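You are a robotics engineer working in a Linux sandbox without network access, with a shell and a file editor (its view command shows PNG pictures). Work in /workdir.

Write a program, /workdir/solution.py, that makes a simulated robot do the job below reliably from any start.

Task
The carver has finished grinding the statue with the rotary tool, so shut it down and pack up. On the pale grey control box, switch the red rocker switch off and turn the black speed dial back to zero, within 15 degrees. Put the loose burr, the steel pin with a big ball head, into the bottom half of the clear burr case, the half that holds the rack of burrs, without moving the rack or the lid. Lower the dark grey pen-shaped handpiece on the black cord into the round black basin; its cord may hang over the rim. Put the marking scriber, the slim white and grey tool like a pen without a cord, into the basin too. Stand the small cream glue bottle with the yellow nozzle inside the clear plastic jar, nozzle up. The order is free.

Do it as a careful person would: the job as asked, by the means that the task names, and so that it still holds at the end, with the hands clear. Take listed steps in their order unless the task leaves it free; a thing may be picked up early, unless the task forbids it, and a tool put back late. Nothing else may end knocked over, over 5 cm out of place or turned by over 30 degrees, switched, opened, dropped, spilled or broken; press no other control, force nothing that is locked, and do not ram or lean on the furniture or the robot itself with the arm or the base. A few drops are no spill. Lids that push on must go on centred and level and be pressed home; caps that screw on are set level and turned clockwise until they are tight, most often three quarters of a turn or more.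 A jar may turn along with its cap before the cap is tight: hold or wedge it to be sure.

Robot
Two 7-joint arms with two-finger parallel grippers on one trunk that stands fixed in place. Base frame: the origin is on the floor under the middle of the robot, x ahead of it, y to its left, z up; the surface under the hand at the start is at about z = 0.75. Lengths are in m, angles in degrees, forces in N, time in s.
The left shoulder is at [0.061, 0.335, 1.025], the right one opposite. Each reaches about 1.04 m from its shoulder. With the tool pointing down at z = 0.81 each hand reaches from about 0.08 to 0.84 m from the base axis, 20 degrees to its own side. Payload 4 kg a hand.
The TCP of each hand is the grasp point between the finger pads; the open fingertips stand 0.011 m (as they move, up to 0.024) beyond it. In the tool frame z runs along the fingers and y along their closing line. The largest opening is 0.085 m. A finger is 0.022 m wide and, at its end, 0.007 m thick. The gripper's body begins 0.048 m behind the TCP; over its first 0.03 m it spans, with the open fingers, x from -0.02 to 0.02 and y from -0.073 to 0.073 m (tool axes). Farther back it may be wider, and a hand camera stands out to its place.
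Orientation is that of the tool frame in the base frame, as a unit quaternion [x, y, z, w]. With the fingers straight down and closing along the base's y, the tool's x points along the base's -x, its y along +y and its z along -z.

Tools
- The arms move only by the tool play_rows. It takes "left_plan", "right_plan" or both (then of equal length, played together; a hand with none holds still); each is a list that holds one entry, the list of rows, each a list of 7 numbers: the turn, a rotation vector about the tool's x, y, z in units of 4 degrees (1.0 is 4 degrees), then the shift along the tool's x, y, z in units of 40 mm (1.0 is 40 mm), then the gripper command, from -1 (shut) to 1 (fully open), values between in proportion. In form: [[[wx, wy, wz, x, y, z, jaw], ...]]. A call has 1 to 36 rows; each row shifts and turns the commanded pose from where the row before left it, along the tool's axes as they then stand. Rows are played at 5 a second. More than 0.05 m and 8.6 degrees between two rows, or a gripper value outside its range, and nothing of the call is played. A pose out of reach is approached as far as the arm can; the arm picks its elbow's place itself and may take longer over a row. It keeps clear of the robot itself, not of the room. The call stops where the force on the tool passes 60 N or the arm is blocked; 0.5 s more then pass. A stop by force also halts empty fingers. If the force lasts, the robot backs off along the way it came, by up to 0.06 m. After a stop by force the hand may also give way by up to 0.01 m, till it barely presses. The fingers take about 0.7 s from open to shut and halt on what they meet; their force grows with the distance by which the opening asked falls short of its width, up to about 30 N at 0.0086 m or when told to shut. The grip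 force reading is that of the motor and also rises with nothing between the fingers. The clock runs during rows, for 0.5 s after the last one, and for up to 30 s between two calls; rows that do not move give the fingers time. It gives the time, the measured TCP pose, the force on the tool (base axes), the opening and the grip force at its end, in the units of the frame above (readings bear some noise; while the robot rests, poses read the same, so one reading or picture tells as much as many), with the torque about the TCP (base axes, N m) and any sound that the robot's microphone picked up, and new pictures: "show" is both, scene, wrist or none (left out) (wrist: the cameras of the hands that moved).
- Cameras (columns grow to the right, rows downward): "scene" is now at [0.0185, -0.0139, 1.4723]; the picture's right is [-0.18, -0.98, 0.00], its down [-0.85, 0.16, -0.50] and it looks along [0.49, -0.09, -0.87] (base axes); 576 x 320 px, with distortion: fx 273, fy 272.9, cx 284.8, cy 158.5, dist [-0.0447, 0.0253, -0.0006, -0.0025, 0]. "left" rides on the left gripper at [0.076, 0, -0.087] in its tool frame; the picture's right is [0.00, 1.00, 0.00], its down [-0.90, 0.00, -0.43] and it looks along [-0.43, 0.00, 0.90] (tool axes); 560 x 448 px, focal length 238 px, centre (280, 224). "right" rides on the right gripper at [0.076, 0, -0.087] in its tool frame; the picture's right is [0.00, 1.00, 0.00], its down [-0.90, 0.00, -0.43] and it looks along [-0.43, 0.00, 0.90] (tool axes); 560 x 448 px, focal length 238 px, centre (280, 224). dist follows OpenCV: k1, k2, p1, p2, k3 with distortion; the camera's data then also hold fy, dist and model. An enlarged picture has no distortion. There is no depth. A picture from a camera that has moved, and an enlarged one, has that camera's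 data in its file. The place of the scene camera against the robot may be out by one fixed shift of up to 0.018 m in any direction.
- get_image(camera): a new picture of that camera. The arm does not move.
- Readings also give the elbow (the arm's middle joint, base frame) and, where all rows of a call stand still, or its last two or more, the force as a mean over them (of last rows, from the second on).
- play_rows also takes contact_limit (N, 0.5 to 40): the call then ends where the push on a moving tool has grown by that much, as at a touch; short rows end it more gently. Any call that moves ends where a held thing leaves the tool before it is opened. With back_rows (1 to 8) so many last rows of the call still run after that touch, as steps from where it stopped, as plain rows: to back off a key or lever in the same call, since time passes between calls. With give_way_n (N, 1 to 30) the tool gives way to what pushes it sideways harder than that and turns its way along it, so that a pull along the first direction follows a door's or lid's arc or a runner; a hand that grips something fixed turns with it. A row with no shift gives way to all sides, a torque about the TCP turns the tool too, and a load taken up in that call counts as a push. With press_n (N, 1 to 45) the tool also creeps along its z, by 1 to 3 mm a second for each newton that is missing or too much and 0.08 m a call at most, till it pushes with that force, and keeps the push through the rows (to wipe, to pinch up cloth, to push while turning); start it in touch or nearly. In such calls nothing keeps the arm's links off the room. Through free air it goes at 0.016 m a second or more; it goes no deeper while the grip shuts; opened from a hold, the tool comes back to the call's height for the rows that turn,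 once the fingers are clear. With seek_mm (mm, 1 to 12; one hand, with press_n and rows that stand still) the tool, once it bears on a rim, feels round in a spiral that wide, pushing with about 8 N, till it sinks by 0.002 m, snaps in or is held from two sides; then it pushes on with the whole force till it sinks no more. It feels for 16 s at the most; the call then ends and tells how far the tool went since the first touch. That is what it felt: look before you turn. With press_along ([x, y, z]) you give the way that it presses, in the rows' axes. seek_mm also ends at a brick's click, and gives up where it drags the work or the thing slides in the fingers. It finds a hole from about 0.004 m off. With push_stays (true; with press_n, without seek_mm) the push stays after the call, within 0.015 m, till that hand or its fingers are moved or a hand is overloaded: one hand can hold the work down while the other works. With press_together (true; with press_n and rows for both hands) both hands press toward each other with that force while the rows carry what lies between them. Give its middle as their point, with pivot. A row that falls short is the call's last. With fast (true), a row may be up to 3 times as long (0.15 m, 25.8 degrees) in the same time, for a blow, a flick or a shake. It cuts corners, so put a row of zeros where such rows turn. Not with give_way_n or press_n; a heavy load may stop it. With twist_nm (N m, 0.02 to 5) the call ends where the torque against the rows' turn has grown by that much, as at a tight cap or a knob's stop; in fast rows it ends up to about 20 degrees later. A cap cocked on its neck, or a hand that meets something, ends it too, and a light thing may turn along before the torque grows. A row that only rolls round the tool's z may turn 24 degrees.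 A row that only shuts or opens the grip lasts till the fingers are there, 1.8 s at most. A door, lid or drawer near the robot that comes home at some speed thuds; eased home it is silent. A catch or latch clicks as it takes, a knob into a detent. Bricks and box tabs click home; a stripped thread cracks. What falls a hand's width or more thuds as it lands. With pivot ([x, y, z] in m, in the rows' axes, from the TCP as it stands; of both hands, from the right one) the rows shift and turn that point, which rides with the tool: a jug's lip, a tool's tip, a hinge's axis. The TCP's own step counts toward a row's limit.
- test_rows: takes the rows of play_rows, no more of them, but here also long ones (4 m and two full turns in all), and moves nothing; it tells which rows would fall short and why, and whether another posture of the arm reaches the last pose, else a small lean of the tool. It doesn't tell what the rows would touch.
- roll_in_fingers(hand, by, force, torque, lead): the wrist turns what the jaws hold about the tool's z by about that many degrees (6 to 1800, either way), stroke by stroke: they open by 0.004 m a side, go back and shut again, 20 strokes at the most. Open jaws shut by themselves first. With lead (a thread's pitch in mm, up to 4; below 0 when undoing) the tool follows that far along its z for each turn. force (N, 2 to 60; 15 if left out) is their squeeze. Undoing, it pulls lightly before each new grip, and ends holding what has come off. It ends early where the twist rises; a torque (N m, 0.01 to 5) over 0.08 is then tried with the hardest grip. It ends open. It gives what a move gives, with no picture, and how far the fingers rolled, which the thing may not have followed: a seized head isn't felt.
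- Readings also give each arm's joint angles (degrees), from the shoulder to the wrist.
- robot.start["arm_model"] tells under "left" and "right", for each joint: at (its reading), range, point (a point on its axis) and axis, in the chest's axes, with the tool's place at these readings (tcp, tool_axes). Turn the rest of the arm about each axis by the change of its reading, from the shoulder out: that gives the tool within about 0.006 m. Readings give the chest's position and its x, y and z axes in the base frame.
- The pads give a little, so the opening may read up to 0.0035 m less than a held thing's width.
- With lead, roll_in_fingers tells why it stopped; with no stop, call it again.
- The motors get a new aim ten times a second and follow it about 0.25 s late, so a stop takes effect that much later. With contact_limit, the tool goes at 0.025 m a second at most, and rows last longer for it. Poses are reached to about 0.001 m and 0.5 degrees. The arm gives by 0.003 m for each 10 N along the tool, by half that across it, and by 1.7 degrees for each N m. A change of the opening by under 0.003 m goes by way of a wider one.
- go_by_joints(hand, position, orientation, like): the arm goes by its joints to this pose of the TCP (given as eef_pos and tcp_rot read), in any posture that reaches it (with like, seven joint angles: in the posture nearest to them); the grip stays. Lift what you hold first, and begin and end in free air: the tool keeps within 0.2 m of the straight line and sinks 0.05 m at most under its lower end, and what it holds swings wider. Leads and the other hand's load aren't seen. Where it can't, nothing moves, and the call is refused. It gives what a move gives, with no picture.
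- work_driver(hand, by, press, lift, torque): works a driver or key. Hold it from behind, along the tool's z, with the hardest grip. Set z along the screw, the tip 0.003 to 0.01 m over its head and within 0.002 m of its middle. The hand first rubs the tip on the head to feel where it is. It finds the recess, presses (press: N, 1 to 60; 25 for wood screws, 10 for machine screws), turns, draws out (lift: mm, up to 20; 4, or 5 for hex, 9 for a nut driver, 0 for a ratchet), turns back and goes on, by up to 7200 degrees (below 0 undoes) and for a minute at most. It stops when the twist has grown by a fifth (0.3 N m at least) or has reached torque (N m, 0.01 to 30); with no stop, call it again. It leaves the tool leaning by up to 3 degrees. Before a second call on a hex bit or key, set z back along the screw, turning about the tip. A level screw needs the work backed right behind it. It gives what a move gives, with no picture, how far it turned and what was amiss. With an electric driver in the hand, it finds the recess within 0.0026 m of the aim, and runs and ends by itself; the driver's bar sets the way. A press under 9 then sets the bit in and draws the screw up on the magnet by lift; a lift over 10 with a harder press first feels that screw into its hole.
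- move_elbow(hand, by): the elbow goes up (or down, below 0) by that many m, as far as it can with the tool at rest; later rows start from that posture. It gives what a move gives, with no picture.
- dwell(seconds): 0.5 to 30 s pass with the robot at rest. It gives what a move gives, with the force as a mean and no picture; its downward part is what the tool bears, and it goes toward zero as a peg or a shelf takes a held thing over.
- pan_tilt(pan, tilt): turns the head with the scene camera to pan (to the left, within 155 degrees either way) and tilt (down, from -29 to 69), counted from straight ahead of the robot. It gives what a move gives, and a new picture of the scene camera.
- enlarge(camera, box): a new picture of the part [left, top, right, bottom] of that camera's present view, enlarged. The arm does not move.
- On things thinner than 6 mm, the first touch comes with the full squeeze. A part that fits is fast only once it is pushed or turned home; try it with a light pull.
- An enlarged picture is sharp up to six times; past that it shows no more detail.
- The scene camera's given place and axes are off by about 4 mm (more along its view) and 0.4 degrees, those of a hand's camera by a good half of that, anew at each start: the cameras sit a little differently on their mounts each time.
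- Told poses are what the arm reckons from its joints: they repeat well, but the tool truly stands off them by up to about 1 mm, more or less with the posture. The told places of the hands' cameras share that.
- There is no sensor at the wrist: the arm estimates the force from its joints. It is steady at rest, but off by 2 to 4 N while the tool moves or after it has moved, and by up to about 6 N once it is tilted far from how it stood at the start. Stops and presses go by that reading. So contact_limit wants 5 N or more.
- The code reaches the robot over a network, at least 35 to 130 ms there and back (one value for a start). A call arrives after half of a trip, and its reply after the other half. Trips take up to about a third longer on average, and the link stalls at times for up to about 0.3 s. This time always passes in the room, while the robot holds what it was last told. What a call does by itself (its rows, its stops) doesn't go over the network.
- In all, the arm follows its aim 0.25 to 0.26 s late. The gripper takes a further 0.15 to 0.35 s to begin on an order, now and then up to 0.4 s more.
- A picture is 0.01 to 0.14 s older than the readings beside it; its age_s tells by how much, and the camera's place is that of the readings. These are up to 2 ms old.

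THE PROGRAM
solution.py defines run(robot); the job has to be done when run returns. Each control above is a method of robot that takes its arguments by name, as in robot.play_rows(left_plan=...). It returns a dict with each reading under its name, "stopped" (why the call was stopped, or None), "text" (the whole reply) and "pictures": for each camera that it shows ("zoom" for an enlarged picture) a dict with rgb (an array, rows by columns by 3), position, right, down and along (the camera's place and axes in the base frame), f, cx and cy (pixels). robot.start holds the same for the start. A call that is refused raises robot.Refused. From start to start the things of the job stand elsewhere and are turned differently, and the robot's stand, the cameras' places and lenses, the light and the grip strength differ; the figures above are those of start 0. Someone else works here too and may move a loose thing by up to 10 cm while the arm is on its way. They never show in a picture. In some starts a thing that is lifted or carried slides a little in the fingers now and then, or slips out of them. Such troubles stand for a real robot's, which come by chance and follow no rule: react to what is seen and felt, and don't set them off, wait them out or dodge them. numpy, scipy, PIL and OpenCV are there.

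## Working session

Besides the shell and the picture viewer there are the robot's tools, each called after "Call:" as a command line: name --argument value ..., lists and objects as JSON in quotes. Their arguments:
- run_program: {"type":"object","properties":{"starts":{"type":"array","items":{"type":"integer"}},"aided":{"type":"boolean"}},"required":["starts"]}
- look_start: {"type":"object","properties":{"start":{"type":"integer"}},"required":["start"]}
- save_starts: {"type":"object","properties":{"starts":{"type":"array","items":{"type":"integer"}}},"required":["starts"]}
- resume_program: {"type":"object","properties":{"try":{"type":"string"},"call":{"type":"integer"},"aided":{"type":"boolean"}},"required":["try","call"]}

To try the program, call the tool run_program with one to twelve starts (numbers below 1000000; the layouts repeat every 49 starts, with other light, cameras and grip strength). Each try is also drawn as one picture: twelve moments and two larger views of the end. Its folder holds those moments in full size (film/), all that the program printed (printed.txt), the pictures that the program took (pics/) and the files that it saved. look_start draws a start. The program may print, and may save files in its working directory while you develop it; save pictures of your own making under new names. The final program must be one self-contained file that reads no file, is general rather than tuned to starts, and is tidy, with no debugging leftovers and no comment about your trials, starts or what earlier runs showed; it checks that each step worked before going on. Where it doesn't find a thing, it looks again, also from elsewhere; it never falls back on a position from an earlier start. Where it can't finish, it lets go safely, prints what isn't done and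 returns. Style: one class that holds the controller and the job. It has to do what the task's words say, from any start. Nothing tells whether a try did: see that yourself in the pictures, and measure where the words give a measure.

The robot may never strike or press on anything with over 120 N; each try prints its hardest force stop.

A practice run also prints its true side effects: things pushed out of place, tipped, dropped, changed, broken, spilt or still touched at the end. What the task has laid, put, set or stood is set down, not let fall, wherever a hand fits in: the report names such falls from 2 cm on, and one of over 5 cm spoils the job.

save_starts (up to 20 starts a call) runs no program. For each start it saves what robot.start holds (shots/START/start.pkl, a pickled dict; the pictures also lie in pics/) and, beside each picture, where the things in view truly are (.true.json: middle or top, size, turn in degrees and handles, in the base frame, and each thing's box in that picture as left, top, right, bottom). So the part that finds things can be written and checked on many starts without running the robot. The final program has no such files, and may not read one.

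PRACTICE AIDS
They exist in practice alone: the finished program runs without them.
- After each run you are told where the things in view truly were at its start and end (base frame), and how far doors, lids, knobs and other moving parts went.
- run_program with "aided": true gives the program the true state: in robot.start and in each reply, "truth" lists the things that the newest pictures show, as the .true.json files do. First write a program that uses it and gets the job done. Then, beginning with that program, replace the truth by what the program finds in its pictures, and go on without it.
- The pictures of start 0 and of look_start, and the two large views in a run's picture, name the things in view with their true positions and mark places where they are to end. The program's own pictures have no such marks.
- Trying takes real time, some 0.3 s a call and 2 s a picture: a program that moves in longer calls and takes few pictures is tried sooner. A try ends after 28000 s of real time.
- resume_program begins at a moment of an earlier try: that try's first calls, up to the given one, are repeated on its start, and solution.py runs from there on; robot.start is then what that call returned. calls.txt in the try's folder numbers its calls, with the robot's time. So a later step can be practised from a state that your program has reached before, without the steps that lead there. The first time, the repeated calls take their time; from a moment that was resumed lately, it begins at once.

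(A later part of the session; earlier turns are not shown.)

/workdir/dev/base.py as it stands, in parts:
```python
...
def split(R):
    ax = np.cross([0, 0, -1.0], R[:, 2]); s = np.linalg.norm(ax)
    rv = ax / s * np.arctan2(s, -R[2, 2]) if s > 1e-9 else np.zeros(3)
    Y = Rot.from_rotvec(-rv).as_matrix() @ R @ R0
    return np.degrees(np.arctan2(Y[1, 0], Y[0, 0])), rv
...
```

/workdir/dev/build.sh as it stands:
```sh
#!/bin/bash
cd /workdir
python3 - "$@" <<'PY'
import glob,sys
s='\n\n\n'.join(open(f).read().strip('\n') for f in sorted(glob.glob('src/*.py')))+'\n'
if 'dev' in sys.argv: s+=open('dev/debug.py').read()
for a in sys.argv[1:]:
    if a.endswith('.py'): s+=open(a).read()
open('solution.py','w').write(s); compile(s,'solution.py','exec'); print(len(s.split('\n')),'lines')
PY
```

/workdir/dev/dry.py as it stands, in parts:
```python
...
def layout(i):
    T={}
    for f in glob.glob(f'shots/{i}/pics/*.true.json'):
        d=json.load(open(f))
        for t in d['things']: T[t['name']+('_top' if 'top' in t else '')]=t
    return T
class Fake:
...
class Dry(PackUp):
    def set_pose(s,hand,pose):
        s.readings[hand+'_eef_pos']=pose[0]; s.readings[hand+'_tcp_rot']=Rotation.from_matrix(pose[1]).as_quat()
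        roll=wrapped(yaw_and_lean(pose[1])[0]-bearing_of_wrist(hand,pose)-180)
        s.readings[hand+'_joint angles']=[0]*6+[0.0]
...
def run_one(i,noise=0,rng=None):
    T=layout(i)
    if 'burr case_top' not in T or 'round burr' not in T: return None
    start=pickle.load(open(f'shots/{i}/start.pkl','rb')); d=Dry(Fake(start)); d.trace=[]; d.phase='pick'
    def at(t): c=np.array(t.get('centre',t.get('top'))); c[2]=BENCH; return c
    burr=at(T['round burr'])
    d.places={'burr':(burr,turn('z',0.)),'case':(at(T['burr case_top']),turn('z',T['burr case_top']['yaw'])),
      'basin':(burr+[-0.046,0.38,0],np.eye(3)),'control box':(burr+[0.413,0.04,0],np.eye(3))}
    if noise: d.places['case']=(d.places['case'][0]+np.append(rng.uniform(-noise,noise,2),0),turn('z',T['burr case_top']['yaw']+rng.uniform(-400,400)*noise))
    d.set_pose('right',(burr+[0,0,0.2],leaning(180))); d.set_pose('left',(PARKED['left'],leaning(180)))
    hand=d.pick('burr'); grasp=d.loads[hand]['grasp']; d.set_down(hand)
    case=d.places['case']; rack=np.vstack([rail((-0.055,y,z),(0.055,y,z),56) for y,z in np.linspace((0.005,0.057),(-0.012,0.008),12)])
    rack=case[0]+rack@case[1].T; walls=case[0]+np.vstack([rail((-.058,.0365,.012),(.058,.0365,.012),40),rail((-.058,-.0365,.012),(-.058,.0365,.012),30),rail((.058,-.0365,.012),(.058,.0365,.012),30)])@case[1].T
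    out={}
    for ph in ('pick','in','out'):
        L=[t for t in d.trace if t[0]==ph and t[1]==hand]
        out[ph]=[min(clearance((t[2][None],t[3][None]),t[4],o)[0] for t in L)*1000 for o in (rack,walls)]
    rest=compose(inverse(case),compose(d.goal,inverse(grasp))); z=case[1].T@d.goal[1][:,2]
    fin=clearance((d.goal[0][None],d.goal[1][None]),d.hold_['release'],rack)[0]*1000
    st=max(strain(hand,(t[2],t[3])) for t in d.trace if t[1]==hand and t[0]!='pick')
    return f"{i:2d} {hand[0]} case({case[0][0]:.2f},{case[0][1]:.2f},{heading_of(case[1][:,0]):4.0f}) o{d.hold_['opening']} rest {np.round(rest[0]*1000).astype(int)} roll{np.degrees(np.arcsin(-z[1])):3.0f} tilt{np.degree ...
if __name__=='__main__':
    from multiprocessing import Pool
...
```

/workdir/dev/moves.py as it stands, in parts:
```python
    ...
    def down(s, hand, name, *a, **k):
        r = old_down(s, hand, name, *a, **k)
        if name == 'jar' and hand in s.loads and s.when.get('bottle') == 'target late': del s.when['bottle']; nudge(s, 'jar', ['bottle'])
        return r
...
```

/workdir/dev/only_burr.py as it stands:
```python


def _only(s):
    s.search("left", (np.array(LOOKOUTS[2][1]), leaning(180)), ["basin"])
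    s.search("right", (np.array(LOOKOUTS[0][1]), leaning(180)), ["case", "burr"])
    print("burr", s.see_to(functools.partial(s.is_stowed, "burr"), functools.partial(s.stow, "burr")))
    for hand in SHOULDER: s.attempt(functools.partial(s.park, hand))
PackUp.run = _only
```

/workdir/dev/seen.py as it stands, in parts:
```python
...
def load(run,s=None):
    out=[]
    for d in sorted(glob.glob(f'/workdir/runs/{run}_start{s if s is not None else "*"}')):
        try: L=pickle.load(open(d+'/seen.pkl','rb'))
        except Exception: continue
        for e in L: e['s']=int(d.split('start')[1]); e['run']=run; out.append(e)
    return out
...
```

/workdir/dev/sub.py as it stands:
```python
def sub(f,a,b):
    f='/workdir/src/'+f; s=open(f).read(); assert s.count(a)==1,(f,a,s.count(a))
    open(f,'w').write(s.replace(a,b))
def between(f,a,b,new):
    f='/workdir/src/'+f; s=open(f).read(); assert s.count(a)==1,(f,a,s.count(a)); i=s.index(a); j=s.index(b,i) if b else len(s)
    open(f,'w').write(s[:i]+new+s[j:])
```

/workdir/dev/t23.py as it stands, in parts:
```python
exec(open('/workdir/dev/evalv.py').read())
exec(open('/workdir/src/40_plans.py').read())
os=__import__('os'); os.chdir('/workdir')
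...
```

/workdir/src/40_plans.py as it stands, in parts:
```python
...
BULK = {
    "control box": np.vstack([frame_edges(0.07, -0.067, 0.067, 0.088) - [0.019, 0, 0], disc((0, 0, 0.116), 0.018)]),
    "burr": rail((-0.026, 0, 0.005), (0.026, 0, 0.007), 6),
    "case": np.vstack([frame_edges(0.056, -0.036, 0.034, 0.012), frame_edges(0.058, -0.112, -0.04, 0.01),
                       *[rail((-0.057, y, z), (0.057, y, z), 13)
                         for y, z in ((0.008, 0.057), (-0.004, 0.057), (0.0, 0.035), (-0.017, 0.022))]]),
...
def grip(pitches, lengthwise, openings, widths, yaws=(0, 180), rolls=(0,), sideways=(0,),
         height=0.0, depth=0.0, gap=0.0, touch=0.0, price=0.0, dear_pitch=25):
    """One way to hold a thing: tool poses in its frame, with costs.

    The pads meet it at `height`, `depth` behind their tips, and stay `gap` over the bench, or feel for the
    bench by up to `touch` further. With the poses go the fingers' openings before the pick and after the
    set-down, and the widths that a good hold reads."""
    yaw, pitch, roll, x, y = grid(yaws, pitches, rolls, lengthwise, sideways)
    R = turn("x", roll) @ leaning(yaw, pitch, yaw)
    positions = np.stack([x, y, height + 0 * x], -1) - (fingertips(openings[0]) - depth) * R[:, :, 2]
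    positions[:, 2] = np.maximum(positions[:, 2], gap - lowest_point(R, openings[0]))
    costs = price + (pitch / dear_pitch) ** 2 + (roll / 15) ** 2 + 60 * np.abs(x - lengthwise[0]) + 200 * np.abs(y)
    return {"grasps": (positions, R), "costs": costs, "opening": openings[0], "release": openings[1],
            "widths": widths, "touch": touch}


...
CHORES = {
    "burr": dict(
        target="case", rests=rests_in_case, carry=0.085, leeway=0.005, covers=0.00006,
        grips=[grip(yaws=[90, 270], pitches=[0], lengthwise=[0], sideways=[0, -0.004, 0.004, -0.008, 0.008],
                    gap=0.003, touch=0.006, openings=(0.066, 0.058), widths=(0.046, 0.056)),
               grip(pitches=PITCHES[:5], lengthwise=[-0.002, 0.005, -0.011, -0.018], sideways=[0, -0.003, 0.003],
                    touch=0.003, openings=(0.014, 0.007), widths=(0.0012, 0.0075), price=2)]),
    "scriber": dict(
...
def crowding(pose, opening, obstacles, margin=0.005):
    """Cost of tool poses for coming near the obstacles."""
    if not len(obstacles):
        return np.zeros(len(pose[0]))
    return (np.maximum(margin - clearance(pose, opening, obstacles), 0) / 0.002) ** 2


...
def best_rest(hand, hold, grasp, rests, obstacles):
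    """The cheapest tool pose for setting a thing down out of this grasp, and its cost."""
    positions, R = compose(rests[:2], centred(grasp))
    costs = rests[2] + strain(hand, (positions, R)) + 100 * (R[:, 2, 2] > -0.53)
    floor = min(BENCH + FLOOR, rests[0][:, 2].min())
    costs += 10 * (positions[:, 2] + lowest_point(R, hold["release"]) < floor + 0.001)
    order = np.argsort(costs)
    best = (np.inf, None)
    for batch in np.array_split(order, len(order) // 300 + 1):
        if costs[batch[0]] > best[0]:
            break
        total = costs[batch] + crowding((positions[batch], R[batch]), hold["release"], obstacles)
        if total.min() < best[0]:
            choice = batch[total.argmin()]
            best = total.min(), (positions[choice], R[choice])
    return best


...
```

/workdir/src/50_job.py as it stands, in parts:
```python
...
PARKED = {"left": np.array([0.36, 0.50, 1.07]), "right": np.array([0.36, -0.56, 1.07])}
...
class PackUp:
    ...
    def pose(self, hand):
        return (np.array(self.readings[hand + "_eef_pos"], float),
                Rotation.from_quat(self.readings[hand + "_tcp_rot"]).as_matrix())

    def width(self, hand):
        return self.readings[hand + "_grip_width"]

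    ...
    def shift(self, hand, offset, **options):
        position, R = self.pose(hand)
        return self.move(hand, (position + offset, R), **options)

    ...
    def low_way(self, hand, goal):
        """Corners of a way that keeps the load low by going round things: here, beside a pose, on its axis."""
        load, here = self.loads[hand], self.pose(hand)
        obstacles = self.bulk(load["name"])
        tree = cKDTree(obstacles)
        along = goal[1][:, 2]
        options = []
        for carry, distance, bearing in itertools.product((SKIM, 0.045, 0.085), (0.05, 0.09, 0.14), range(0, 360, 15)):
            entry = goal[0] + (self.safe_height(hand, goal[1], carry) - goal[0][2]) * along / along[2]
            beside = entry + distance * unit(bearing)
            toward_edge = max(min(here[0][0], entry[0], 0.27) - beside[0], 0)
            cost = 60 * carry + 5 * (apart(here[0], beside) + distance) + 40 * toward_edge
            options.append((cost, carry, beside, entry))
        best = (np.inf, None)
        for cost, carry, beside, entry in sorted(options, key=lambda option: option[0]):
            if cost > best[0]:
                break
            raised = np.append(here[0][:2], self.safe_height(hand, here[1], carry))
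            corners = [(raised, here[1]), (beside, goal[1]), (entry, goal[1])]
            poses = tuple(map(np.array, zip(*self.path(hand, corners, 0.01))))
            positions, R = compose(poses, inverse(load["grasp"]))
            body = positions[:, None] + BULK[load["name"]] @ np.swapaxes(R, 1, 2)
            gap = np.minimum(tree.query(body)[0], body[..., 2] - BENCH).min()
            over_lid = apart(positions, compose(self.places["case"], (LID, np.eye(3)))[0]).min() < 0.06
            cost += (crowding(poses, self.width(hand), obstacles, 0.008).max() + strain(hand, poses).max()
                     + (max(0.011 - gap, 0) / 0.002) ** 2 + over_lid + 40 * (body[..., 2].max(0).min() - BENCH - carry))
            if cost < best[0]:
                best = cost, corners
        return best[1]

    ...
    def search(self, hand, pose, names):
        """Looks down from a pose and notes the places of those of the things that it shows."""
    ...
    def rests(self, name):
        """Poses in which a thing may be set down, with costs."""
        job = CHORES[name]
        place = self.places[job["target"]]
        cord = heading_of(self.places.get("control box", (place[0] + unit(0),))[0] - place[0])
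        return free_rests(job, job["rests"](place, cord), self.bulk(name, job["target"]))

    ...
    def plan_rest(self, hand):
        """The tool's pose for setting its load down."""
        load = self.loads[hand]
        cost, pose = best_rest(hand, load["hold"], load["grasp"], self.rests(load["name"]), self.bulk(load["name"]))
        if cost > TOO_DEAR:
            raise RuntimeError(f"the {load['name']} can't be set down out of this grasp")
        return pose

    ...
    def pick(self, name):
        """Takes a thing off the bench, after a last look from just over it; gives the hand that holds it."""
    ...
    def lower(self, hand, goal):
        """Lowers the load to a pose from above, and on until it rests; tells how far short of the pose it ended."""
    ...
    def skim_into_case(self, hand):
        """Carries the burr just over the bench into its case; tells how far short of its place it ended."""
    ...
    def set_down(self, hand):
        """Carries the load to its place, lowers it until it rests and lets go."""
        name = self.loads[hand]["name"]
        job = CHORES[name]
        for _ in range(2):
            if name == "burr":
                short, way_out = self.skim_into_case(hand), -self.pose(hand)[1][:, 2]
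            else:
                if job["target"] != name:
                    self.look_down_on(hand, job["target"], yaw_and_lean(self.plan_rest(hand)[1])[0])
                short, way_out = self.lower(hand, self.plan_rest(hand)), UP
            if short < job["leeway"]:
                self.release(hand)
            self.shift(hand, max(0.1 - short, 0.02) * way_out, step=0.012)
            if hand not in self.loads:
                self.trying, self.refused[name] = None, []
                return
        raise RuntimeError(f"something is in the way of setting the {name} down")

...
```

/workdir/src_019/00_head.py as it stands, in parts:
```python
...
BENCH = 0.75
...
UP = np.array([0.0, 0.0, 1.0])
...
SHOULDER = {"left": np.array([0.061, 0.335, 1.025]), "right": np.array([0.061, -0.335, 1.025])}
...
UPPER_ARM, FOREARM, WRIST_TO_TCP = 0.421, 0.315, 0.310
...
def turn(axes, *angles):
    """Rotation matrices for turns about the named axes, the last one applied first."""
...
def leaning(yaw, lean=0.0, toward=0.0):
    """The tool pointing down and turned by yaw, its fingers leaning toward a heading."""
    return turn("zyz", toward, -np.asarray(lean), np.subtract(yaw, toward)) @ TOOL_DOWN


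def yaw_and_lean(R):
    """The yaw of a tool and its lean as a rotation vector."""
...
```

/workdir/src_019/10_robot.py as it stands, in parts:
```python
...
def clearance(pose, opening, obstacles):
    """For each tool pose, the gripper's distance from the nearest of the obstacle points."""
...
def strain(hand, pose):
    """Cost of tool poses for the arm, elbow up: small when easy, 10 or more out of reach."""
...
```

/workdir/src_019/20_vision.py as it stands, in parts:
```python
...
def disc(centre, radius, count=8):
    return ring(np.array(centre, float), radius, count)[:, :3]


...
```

```bash
cd /workdir/dev && python - <<'E'
from sub import *
sub('40_plans.py','''height=0.0, depth=0.0, gap=0.0, touch=0.0, price=0.0, dear_pitch=25):''','''height=0.0, depth=0.0, gap=0.0, touch=0.0, run_in=0.0, price=0.0, dear_pitch=25):''')
sub('40_plans.py','''    set-down, and the widths that a good hold reads."""''','''    set-down, the widths that a good hold reads, and how far the tool runs along its axis to set down."""''')
sub('40_plans.py','''"widths": widths, "touch": touch}''','''"widths": widths, "touch": touch, "run_in": run_in}''')
sub('40_plans.py','''gap=0.003, touch=0.006, openings=(0.066, 0.058), widths=(0.046, 0.056)),''','''gap=0.003, touch=0.006, run_in=0.08, openings=(0.066, 0.058), widths=(0.046, 0.056)),''')
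sub('40_plans.py','''touch=0.003, openings=(0.014, 0.007), widths=(0.0012, 0.0075), price=2)]),''','''touch=0.003, run_in=0.08, openings=(0.014, 0.007), widths=(0.0012, 0.0075), price=2)]),''')
sub('40_plans.py','''    costs = rests[2] + strain(hand, (positions, R)) + 100 * (R[:, 2, 2] > -0.53)
''','''    strains = [strain(hand, (positions - back * R[:, :, 2], R)) for back in {0.0, hold["run_in"]}]
    costs = rests[2] + np.max(strains, 0) + 100 * (R[:, 2, 2] > -0.53)
''')
sub('50_job.py','''                short, way_out = self.skim_into_case(hand), -self.pose(hand)[1][:, 2]
''','''                short = self.skim_into_case(hand)
                way_out = -max(hold["run_in"] - short, 0.02) * self.pose(hand)[1][:, 2]
''')
sub('50_job.py','''                short, way_out = self.lower(hand, self.plan_rest(hand)), UP
''','''                short = self.lower(hand, self.plan_rest(hand))
                way_out = max(0.1 - short, 0.02) * UP
''')
sub('50_job.py','''self.shift(hand, max(0.1 - short, 0.02) * way_out, step=0.012)''','''self.shift(hand, way_out, step=0.012)''')
sub('50_job.py','''        name = self.loads[hand]["name"]
        job = CHORES[name]
        for _ in range(2):''','''        name, hold = self.loads[hand]["name"], self.loads[hand]["hold"]
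        job = CHORES[name]
        for _ in range(2):''')
E
cd ..; time OMP_NUM_THREADS=1 python dev/dry.py src | awk '{print}' | cut -c1-150 | awk '{ if (1) print }' > /tmp/dry.txt; python - <<'E'
import re
for l in open('/tmp/dry.txt'):
    m=re.search(r'in +(-?[\d.]+) out +(-?[\d.]+) walls +(\S+) +(\S+) +(\S+) strain (\S+)',l)
    v=list(map(float,m.groups()))
    if min(v[:2])<7.5 or min(v[3:5])<5 or v[5]>0.5 or l[3]=='l': print(l,end='')
E
```

```text
 2 r case(0.34,-0.24,  84) o0.066 rest [ 0 20 19] roll 10 tilt-10 rack: end  7.4 pick  79.2 in   5.8 out   7.2 walls 75.9  6.8  6.8 strain 10.6 cost 1
 9 r case(0.30,-0.19, 129) o0.066 rest [ 0 26 22] roll -0 tilt  0 rack: end  8.0 pick  89.4 in   7.9 out   7.9 walls 71.4  6.1  6.1 strain 1.0 cost 1.
11 r case(0.31,-0.20, 123) o0.066 rest [ 0 26 22] roll -0 tilt  0 rack: end  8.0 pick  73.5 in   7.9 out   7.9 walls 57.9  6.1  6.1 strain 1.0 cost 1.
16 r case(0.27,-0.22, 146) o0.066 rest [ 1 20 22] roll 10 tilt 17 rack: end  6.4 pick  17.4 in   6.2 out   6.2 walls 18.2  7.1  7.1 strain 0.3 cost 1.
17 r case(0.26,-0.22,  99) o0.066 rest [-1 22 22] roll  5 tilt-23 rack: end  4.9 pick  96.2 in   4.7 out   4.7 walls 92.4  4.1  4.1 strain 0.1 cost 3.
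20 r case(0.34,-0.15, -30) o0.066 rest [ 0 18 10] roll 10 tilt  0 rack: end  6.9 pick 113.7 in   6.7 out   6.7 walls 116.8  7.1  7.1 strain 0.1 cost 0
21 r case(0.27,-0.21, 108) o0.066 rest [-1 22 22] roll  5 tilt-23 rack: end  4.9 pick  56.5 in   4.7 out   4.7 walls 55.8  4.1  4.1 strain 0.2 cost 3.
22 l case(0.25,-0.13, 172) o0.066 rest [ 0 17 13] roll 16 tilt -0 rack: end 10.7 pick 102.4 in  10.6 out  10.6 walls 98.8  7.6  7.6 strain 0.2 cost 0.
26 r case(0.26,-0.17, 177) o0.066 rest [ 0 20 19] roll 10 tilt 10 rack: end  7.4 pick 124.2 in   7.2 out   7.2 walls 119.0  6.8  6.8 strain 0.1 cost 1
30 r case(0.30,-0.21,  85) o0.066 rest [ 0 20 19] roll 10 tilt-10 rack: end  7.4 pick  63.0 in   7.2 out   7.2 walls 60.5  6.8  6.8 strain 0.3 cost 1.
33 r case(0.36,-0.12, 122) o0.066 rest [ 0 26 19] roll -0 tilt  0 rack: end  7.8 pick 105.0 in   7.8 out   7.8 walls 89.9  3.1  3.1 strain 0.1 cost 0.
37 r case(0.35,-0.30,  99) o0.066 rest [ 0 26 22] roll -0 tilt  0 rack: end  8.0 pick  17.2 in   7.9 out   7.9 walls 13.8  6.1  6.1 strain 0.9 cost 1.
38 r case(0.29,-0.23, 110) o0.066 rest [13 22 22] roll -0 tilt-17 rack: end  3.2 pick  36.9 in   3.0 out   3.0 walls 35.6  3.5  3.5 strain 0.1 cost 3.
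39 r case(0.32,-0.25, 105) o0.066 rest [ 0 26 22] roll -0 tilt  0 rack: end  8.0 pick  17.9 in   7.9 out   7.9 walls 16.8  6.1  6.1 strain 1.7 cost 1.
40 r case(0.33,-0.22,  77) o0.066 rest [ 0 19 19] roll 16 tilt-10 rack: end 10.8 pick  88.0 in   8.6 out  10.7 walls 73.7  7.2  7.2 strain 10.4 cost 0
41 r case(0.41,-0.21, 129) o0.066 rest [ 0 26 19] roll -0 tilt  0 rack: end  7.8 pick 108.5 in   7.8 out   7.8 walls 103.4  3.1  3.1 strain 0.1 cost 0
45 r case(0.24,-0.19, 108) o0.066 rest [-1 22 22] roll  5 tilt-23 rack: end  4.9 pick  76.5 in   4.7 out   4.7 walls 77.3  4.1  4.1 strain 0.1 cost 3.
46 r case(0.33,-0.16, 113) o0.066 rest [ 0 26 19] roll -0 tilt  0 rack: end  7.8 pick 110.8 in   6.7 out   7.8 walls 103.7  3.1  3.1 strain 0.4 cost 1
real	0m22.216s
user	0m37.825s
sys	0m4.968s
```

```bash
cd /workdir && cat > dev/t44.py <<'E'
import sys; A=sys.argv[1:]; sys.argv=['x','src']
src=open('/workdir/dev/dry.py').read().split("if __name__")[0].replace("    return f\"{i:2d}","    globals().update(D=d,HAND=hand,RACK=rack)\n    return f\"{i:2d}")
exec(src)
old=Dry.low_way
def lw(s,hand,goal):
    r=old(s,hand,goal); print('corners',[np.round(c[0],3).tolist() for c in r],'goal',np.round(goal[0],3)); return r
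Dry.low_way=lw
for a in A:
    print(run_one(int(a)))
    for t in [t for t in D.trace if t[0]!='pick'][::6]:
        w=t[2]-WRIST_TO_TCP*t[3][:,2]
        print(t[0],np.round(t[2],3),'yaw %.0f'%yaw_and_lean(t[3])[0],'span %.3f'%np.linalg.norm(w-SHOULDER[HAND]),'strain %.1f'%strain(HAND,(t[2],t[3])),'cl %.1f'%(1000*clearance((t[2][None],t[3][None]),t[4],RACK)[0]))
E
python dev/t44.py 2
```

```text
corners [[0.386, -0.39, 0.816], [0.292, -0.272, 0.823], [0.317, -0.229, 0.823]] goal [ 0.323 -0.236  0.785]
corners [[0.292, -0.272, 0.823], [0.292, -0.272, 0.823], [0.317, -0.229, 0.823]] goal [ 0.323 -0.236  0.785]
 2 r case(0.34,-0.24,  84) o0.066 rest [ 0 20 19] roll 10 tilt-10 rack: end  7.4 pick  79.2 in   5.8 out   7.2 walls 75.9  6.8  6.8 strain 10.6 cost 1.5
in [ 0.386 -0.39   0.792] yaw 90 span 0.338 strain 0.1 cl 81.9
in [ 0.386 -0.39   0.808] yaw 90 span 0.342 strain 0.1 cl 82.0
in [ 0.382 -0.385  0.817] yaw 104 span 0.338 strain 0.1 cl 83.0
in [ 0.375 -0.376  0.82 ] yaw 125 span 0.327 strain 0.0 cl 69.5
in [ 0.367 -0.367  0.822] yaw 145 span 0.316 strain 0.0 cl 45.2
in [ 0.36  -0.357  0.825] yaw 166 span 0.306 strain 0.0 cl 22.5
in [ 0.353 -0.348  0.828] yaw -173 span 0.296 strain 0.0 cl 16.9
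in [ 0.345 -0.339  0.831] yaw -152 span 0.287 strain 0.0 cl 10.6
in [ 0.338 -0.33   0.833] yaw -132 span 0.280 strain 0.0 cl 12.9
in [ 0.33  -0.32   0.836] yaw -111 span 0.273 strain 0.0 cl 15.9
in [ 0.323 -0.311  0.839] yaw -90 span 0.267 strain 0.1 cl 9.7
in [ 0.316 -0.302  0.841] yaw -69 span 0.262 strain 0.2 cl 12.0
in [ 0.308 -0.292  0.844] yaw -48 span 0.258 strain 0.2 cl 13.6
in [ 0.301 -0.283  0.847] yaw -28 span 0.255 strain 0.3 cl 17.6
in [ 0.293 -0.274  0.85 ] yaw -7 span 0.254 strain 10.6 cl 23.9
in [ 0.294 -0.268  0.847] yaw -7 span 0.256 strain 0.4 cl 23.7
in [ 0.302 -0.256  0.84 ] yaw -7 span 0.264 strain 0.2 cl 19.4
in [ 0.309 -0.243  0.832] yaw -7 span 0.273 strain 0.2 cl 15.0
in [ 0.316 -0.231  0.824] yaw -7 span 0.282 strain 0.1 cl 10.5
in [ 0.318 -0.23   0.815] yaw -7 span 0.281 strain 0.1 cl 9.2
in [ 0.32  -0.233  0.804] yaw -7 span 0.278 strain 0.1 cl 8.5
in [ 0.322 -0.235  0.793] yaw -7 span 0.275 strain 0.2 cl 7.8
out [ 0.323 -0.236  0.785] yaw -7 span 0.274 strain 0.4 cl 7.2
out [ 0.321 -0.233  0.799] yaw -7 span 0.277 strain 0.2 cl 8.3
out [ 0.318 -0.23   0.816] yaw -7 span 0.282 strain 0.1 cl 9.4
out [ 0.316 -0.227  0.833] yaw -7 span 0.288 strain 0.2 cl 9.9
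out [ 0.313 -0.224  0.849] yaw -7 span 0.294 strain 0.2 cl 19.2
out [ 0.311 -0.221  0.863] yaw -7 span 0.300 strain 0.2 cl 33.5
```

```bash
cd /workdir/dev && python - <<'E'
from sub import *
sub('50_job.py','crowding(poses, self.width(hand), obstacles, 0.008)','crowding(poses, self.width(hand), obstacles, 0.011)')
E
cd ..; cat > dev/filt.py <<'E'
import re,sys
for l in sys.stdin:
    m=re.search(r'in +(-?[\d.]+) out +(-?[\d.]+) walls +(\S+) +(\S+) +(\S+) strain (\S+)',l)
    if not m: print(l,end=''); continue
    v=list(map(float,m.groups()))
    if min(v[:2])<7 or min(v[3:5])<3 or v[5]>2: print(l,end='')
E
OMP_NUM_THREADS=1 python dev/dry.py src | python dev/filt.py
cat > dev/dry2.py <<'E'
# kinematic dry run of the other chores: least clearance of gripper and load from everything else
import sys; sys.argv=['x','src']
exec(open('/workdir/dev/dry.py').read().split("def run_one")[0])
W={'scriber':0.014,'handpiece':0.025,'bottle':0.019}
class Dry2(Dry):
    def play(s,hand,poses,**o):
        for p in poses:
            if s.floor is not None and hand in s.loads and p[0][2]<s.floor and s.phase=='in': s.set_pose(hand,(np.append(p[0][:2],s.floor),p[1])); return 'touch'
            a=s.pose(hand); n=int(np.linalg.norm(p[0]-a[0])/0.004)+1
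            for k in range(1,n+1): s.trace.append((s.phase,hand,a[0]+(p[0]-a[0])*k/n,p[1],s.width(hand)))
            s.set_pose(hand,p)
        s.readings[hand+'_grip_width']=s.opening[hand] or W[s.name]
    def lower(s,hand,goal):
        s.phase='in'; s.floor=goal[0][2]; r=super().lower(hand,goal); s.phase='out'; s.floor=None; return r
def dense(n):
    if n=='jar': return np.vstack([disc((0,0,h),0.045,90) for h in np.linspace(0.02,0.094,8)])
    if n=='basin': return np.vstack([disc((0,0,z),r,200) for z,r in ((0.072,0.115),(0.072,0.102),(0.054,0.099),(0.035,0.096))])
    return BULK[n]
def run_two(i):
    T=layout(i); start=pickle.load(open(f'shots/{i}/start.pkl','rb')); d=Dry2(Fake(start)); d.floor=None
    def at(t): c=np.array(t.get('centre',t.get('top'))); c[2]=BENCH; return c
    if 'glue bottle' not in T: return f'{i} no bottle'
    b=at(T['round burr']); I=np.eye(3)
    d.places={'case':(at(T['burr case_top']),turn('z',T['burr case_top']['yaw'])),'basin':(b+[-0.046,0.38,0],I),'control box':(b+[0.413,0.04,0],I),
      'jar':(b+[0.014,0.66,0],I),'handpiece':(b+[0.29,0.621,0],turn('z',36.)),'scriber':(b+[0.12,0.603,0],turn('z',98.)),'bottle':(at(T['glue bottle']),I)}
    for h in SHOULDER: d.set_pose(h,(PARKED[h],leaning(180)))
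    line=f'{i:2d}'
    for name in ('scriber','handpiece','bottle'):
        d.name=name; d.trace=[]; d.phase='pick'; others={n:p[0]+dense(n)@p[1].T for n,p in d.places.items() if n!=name}
        hand=d.pick(name); d.phase='carry'; d.set_down(hand); line+=f' | {name[:4]} {hand[0]}'
        for ph in ('pick','carry','in','out'):
            L=[t for t in d.trace if t[0]==ph and t[1]==hand]; res=[]
            for n,o in others.items():
                res.append((min(clearance((t[2][None],t[3][None]),t[4],o)[0] for t in L)*1000,n))
            c,n=min(res); line+=f' {c:5.1f}{n[0] if n!="bottle" else "g"}'
    return line
from multiprocessing import Pool
with Pool(2) as P:
    for r in P.imap(run_two,range(49)): print(r,flush=True)
E
time OMP_NUM_THREADS=1 python dev/dry2.py
```

```text
16 r case(0.27,-0.22, 146) o0.066 rest [ 1 20 22] roll 10 tilt 17 rack: end  6.4 pick  17.4 in   6.2 out   6.2 walls 18.2  7.1  7.1 strain 0.3 cost 1.6
17 r case(0.26,-0.22,  99) o0.066 rest [-1 22 22] roll  5 tilt-23 rack: end  4.9 pick  96.2 in   4.7 out   4.7 walls 92.4  4.1  4.1 strain 0.1 cost 3.1
20 r case(0.34,-0.15, -30) o0.066 rest [ 0 18 10] roll 10 tilt  0 rack: end  6.9 pick 113.7 in   6.7 out   6.7 walls 116.8  7.1  7.1 strain 0.1 cost 0.4
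21 r case(0.27,-0.21, 108) o0.066 rest [-1 22 22] roll  5 tilt-23 rack: end  4.9 pick  56.5 in   4.7 out   4.7 walls 55.8  4.1  4.1 strain 0.2 cost 3.6
38 r case(0.29,-0.23, 110) o0.066 rest [13 22 22] roll -0 tilt-17 rack: end  3.2 pick  36.9 in   3.0 out   3.0 walls 35.6  3.5  3.5 strain 0.1 cost 3.7
45 r case(0.24,-0.19, 108) o0.066 rest [-1 22 22] roll  5 tilt-23 rack: end  4.9 pick  76.5 in   4.7 out   4.7 walls 77.3  4.1  4.1 strain 0.1 cost 3.1
 0 | scri l  38.2j  41.4j   6.3b   3.9b | hand l  37.1b  62.9b  13.5s  11.6s | bott l  56.2b  66.2j   5.7j   3.6j
 1 | scri l  38.2j  41.4j   6.1b   3.8b | hand l  37.1b  62.9b  13.5s  11.6s | bott l  56.2b  68.4j   5.7j   3.6j
 2 | scri l  38.2j  41.4j   6.3b   3.9b | hand l  37.1b  62.9b  13.5s  11.6s | bott l  14.7j  16.3j   6.8j   4.3j
 3 | scri l  38.2j  41.4j   6.1b   3.8b | hand l  37.1b  62.9b  13.5s  11.6s | bott l  56.2b  73.1j   5.7j   3.6j
 4 | scri l  38.2j  41.4j   6.1b   3.8b | hand l  37.1b  62.9b  13.5s  11.6s | bott l  22.3j  35.0j   6.8j   4.3j
 5 | scri l  38.2j  41.4j   6.1b   3.8b | hand l  37.1b  65.5b  13.5s  12.1s | bott l  47.6b  61.1b   5.7j   3.6j
 6 | scri l  38.2j  41.4j   6.3b   3.9b | hand l  37.1b  62.9b  13.5s  11.6s | bott l  56.0b  78.4j   6.8j   4.3j
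 7 | scri l  38.2j  41.4j   6.1b   3.8b | hand l  37.1b  62.9b  13.5s  11.6s | bott l  56.0b  78.4j   6.8j   4.3j
 8 | scri l  38.2j  41.4j   6.1b   3.8b | hand l  37.1b  62.9b  13.5s  11.6s | bott l  36.2j  38.1j   6.8j   4.3j
 9 | scri l  38.2j  41.4j   6.1b   3.8b | hand l  37.1b  62.9b  13.5s  11.6s | bott l  10.6j  25.0j   6.8j   4.3j
10 | scri l  38.2j  41.4j   6.1b   3.8b | hand l  37.1b  65.5b  13.5s  12.1s | bott l  47.6b  73.1j   5.7j   3.6j
11 | scri l  38.2j  41.4j   6.1b   3.8b | hand l  37.1b  62.9b  13.5s  11.6s | bott l  47.5j  65.5j   6.8j   4.3j
12 | scri l  38.2j  41.4j   6.1b   3.8b | hand l  37.1b  62.9b  13.5s  11.6s | bott r  74.3j  80.5j   5.1j   3.7j
13 | scri l  38.2j  41.4j   6.1b   3.8b | hand l  37.1b  62.9b  13.5s  11.6s | bott l  41.0j  55.9j   6.8j   4.3j
14 | scri l  38.2j  41.4j   6.3b   3.9b | hand l  37.1b  62.9b  13.5s  11.6s | bott r  79.6j  78.4j   6.3j   4.7j
15 | scri l  38.2j  41.4j   6.1b   3.8b | hand l  37.1b  62.9b  13.5s  11.6s | bott l  31.2j  32.7j   6.8j   4.3j
16 | scri l  38.2j  38.1g   6.1b   3.8b | hand l  37.1b  57.3g  13.5s  12.1s | bott l  14.5j  32.5j   6.8j   4.3j
17 | scri l  38.2j  41.4j   6.3b   3.9b | hand l  37.1b  62.9b  13.5s  11.6s | bott l  56.2b  74.2j   5.7j   3.6j
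18 | scri l  38.2j  41.4j   6.1b   3.8b | hand l  37.1b  62.9b  13.5s  11.6s | bott l  30.8j  48.8j   6.8j   4.3j
19 | scri l  38.2j  41.4j   6.1b   3.8b | hand l  37.1b  62.9b  13.5s  11.6s | bott l  56.0b  57.1b   6.8j   4.3j
20 | scri l  38.2j  41.4j   6.1b   3.8b | hand l  37.1b  62.9b  13.5s  11.6s | bott l  56.2b  73.3j   5.7j   3.6j
21 | scri l  38.2j  41.4j   6.1b   3.8b | hand l  37.1b  62.9b  13.5s  11.6s | bott l  31.1j  45.9j   6.8j   4.3j
22 | scri l  38.2j  41.4j   6.1b   3.8b | hand l  37.1b  65.5b  13.5s  12.1s | bott l  47.6b  69.3b   4.4j   2.4j
23 | scri l  38.2j  41.4j   6.1b   3.8b | hand l  37.1b  62.9b  13.5s  11.6s | bott l  34.9j  36.4j   6.8j   4.3j
24 | scri l  38.2j  41.4j   6.1b   3.8b | hand l  37.1b  62.9b  13.5s  11.6s | bott l  56.0b  78.4j   6.8j   4.3j
25 | scri l  38.2j  41.4j   6.1b   3.8b | hand l  37.1b  62.9b  13.5s  11.6s | bott l  56.2b  71.5j   5.7j   3.6j
26 | scri l  38.2j  41.4j   6.1b   3.8b | hand l  37.1b  54.7g  13.5s  11.6s | bott l   7.0j  16.4j   6.8j   4.3j
27 | scri l  38.2j  41.4j   6.1b   3.8b | hand l  37.1b  65.5b  13.5s  12.1s | bott l  47.6b  71.1j   4.4j   2.4j
28 | scri l  38.2j  41.4j   6.3b   3.9b | hand l  37.1b  62.9b  13.5s  11.6s | bott l  56.2b  73.5j   5.7j   3.6j
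29 | scri l  38.2j  41.4j   6.1b   3.8b | hand l  37.1b  62.9b  13.5s  11.6s | bott l  56.0b  78.4j   6.8j   4.3j
30 | scri l  38.2j  41.4j   6.1b   3.8b | hand l  37.1b  62.9b  13.5s  11.6s | bott l  42.3b  49.1b   5.7j   3.6j
31 | scri l  38.2j  41.4j   6.1b   3.8b | hand l  37.1b  62.9b  13.5s  11.6s | bott l  56.0b  67.7j   6.8j   4.3j
32 | scri l  38.2j  41.4j   6.3b   3.9b | hand l  37.1b  62.9b  13.5s  11.6s | bott l  56.2b  68.5j   5.7j   3.6j
33 | scri l  38.2j  41.4j   6.1b   3.8b | hand l  37.1b  65.5b  13.5s  12.1s | bott l  47.6b  54.7j   5.7j   3.6j
34 | scri l  38.2j  41.4j   6.1b   3.8b | hand l  37.1b  62.9b  13.5s  11.6s | bott l  56.0b  78.4j   6.8j   4.3j
35 | scri l  38.2j  41.4j   6.1b   3.8b | hand l  37.1b  65.5b  13.5s  12.1s | bott l   7.8j   9.9j   6.8j   4.3j
36 | scri l  38.2j  41.4j   6.1b   3.8b | hand l  37.1b  65.5b  13.5s  12.1s | bott l   9.7j  13.9j   6.8j   4.3j
37 | scri l  38.2j  41.4j   6.3b   3.9b | hand l  37.1b  62.9b  13.5s  11.6s | bott l  56.2b  64.3j   5.7j   3.6j
38 | scri l  38.2j  41.4j   6.1b   3.8b | hand l  37.1b  62.9b  13.5s  11.6s | bott l  24.4b  34.5b   6.8j   4.3j
39 | scri l  38.2j  41.4j   6.1b   3.8b | hand l  37.1b  62.9b  13.5s  11.6s | bott l  37.9j  39.4j   6.8j   4.3j
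40 | scri l  38.2j  41.4j   6.1b   3.8b | hand l  37.1b  65.5b  13.5s  12.1s | bott l  47.6b  78.4j   6.8j   4.3j
41 | scri l  38.2j  41.4j   6.1b   3.8b | hand l  37.1b  62.9b  13.5s  11.6s | bott l  55.9j  57.4j   6.8j   4.3j
42 | scri l  38.2j  41.4j   6.1b   3.8b | hand l  37.1b  62.9b  13.5s  11.6s | bott l  48.9j  50.4j   6.8j   4.3j
43 | scri l  38.2j  40.0g   6.1b   3.8b | hand l  37.1b  50.9g  13.5s  11.6s | bott l  13.0j  31.0j   6.8j   4.3j
44 | scri l  38.2j  41.4j   6.1b   3.8b | hand l  37.1b  62.9b  13.5s  11.6s | bott l  50.9j  52.4j   6.8j   4.3j
45 | scri l  38.2j  41.4j   6.1b   3.8b | hand l  37.1b  62.9b  13.5s  11.6s | bott l  33.9j  35.4j   6.8j   4.3j
46 | scri l  38.2j  41.4j   6.1b   3.8b | hand l  37.1b  65.5b  13.5s  12.1s | bott l  47.6b  78.4j   6.8j   4.3j
47 | scri l  38.2j  41.4j   6.1b   3.8b | hand l  37.1b  65.5b  13.5s  12.1s | bott l  47.6b  70.0j   4.4j   2.4j
48 | scri l  38.2j  41.4j   6.1b   3.8b | hand l  37.1b  63.1g  13.5s  12.1s | bott l  12.0j  30.0j   6.8j   4.3j
real	0m12.723s
user	0m21.245s
sys	0m2.819s
```

```bash
cd /workdir && dev/build.sh dev dev/only_burr.py
```

```text
1371 lines
```

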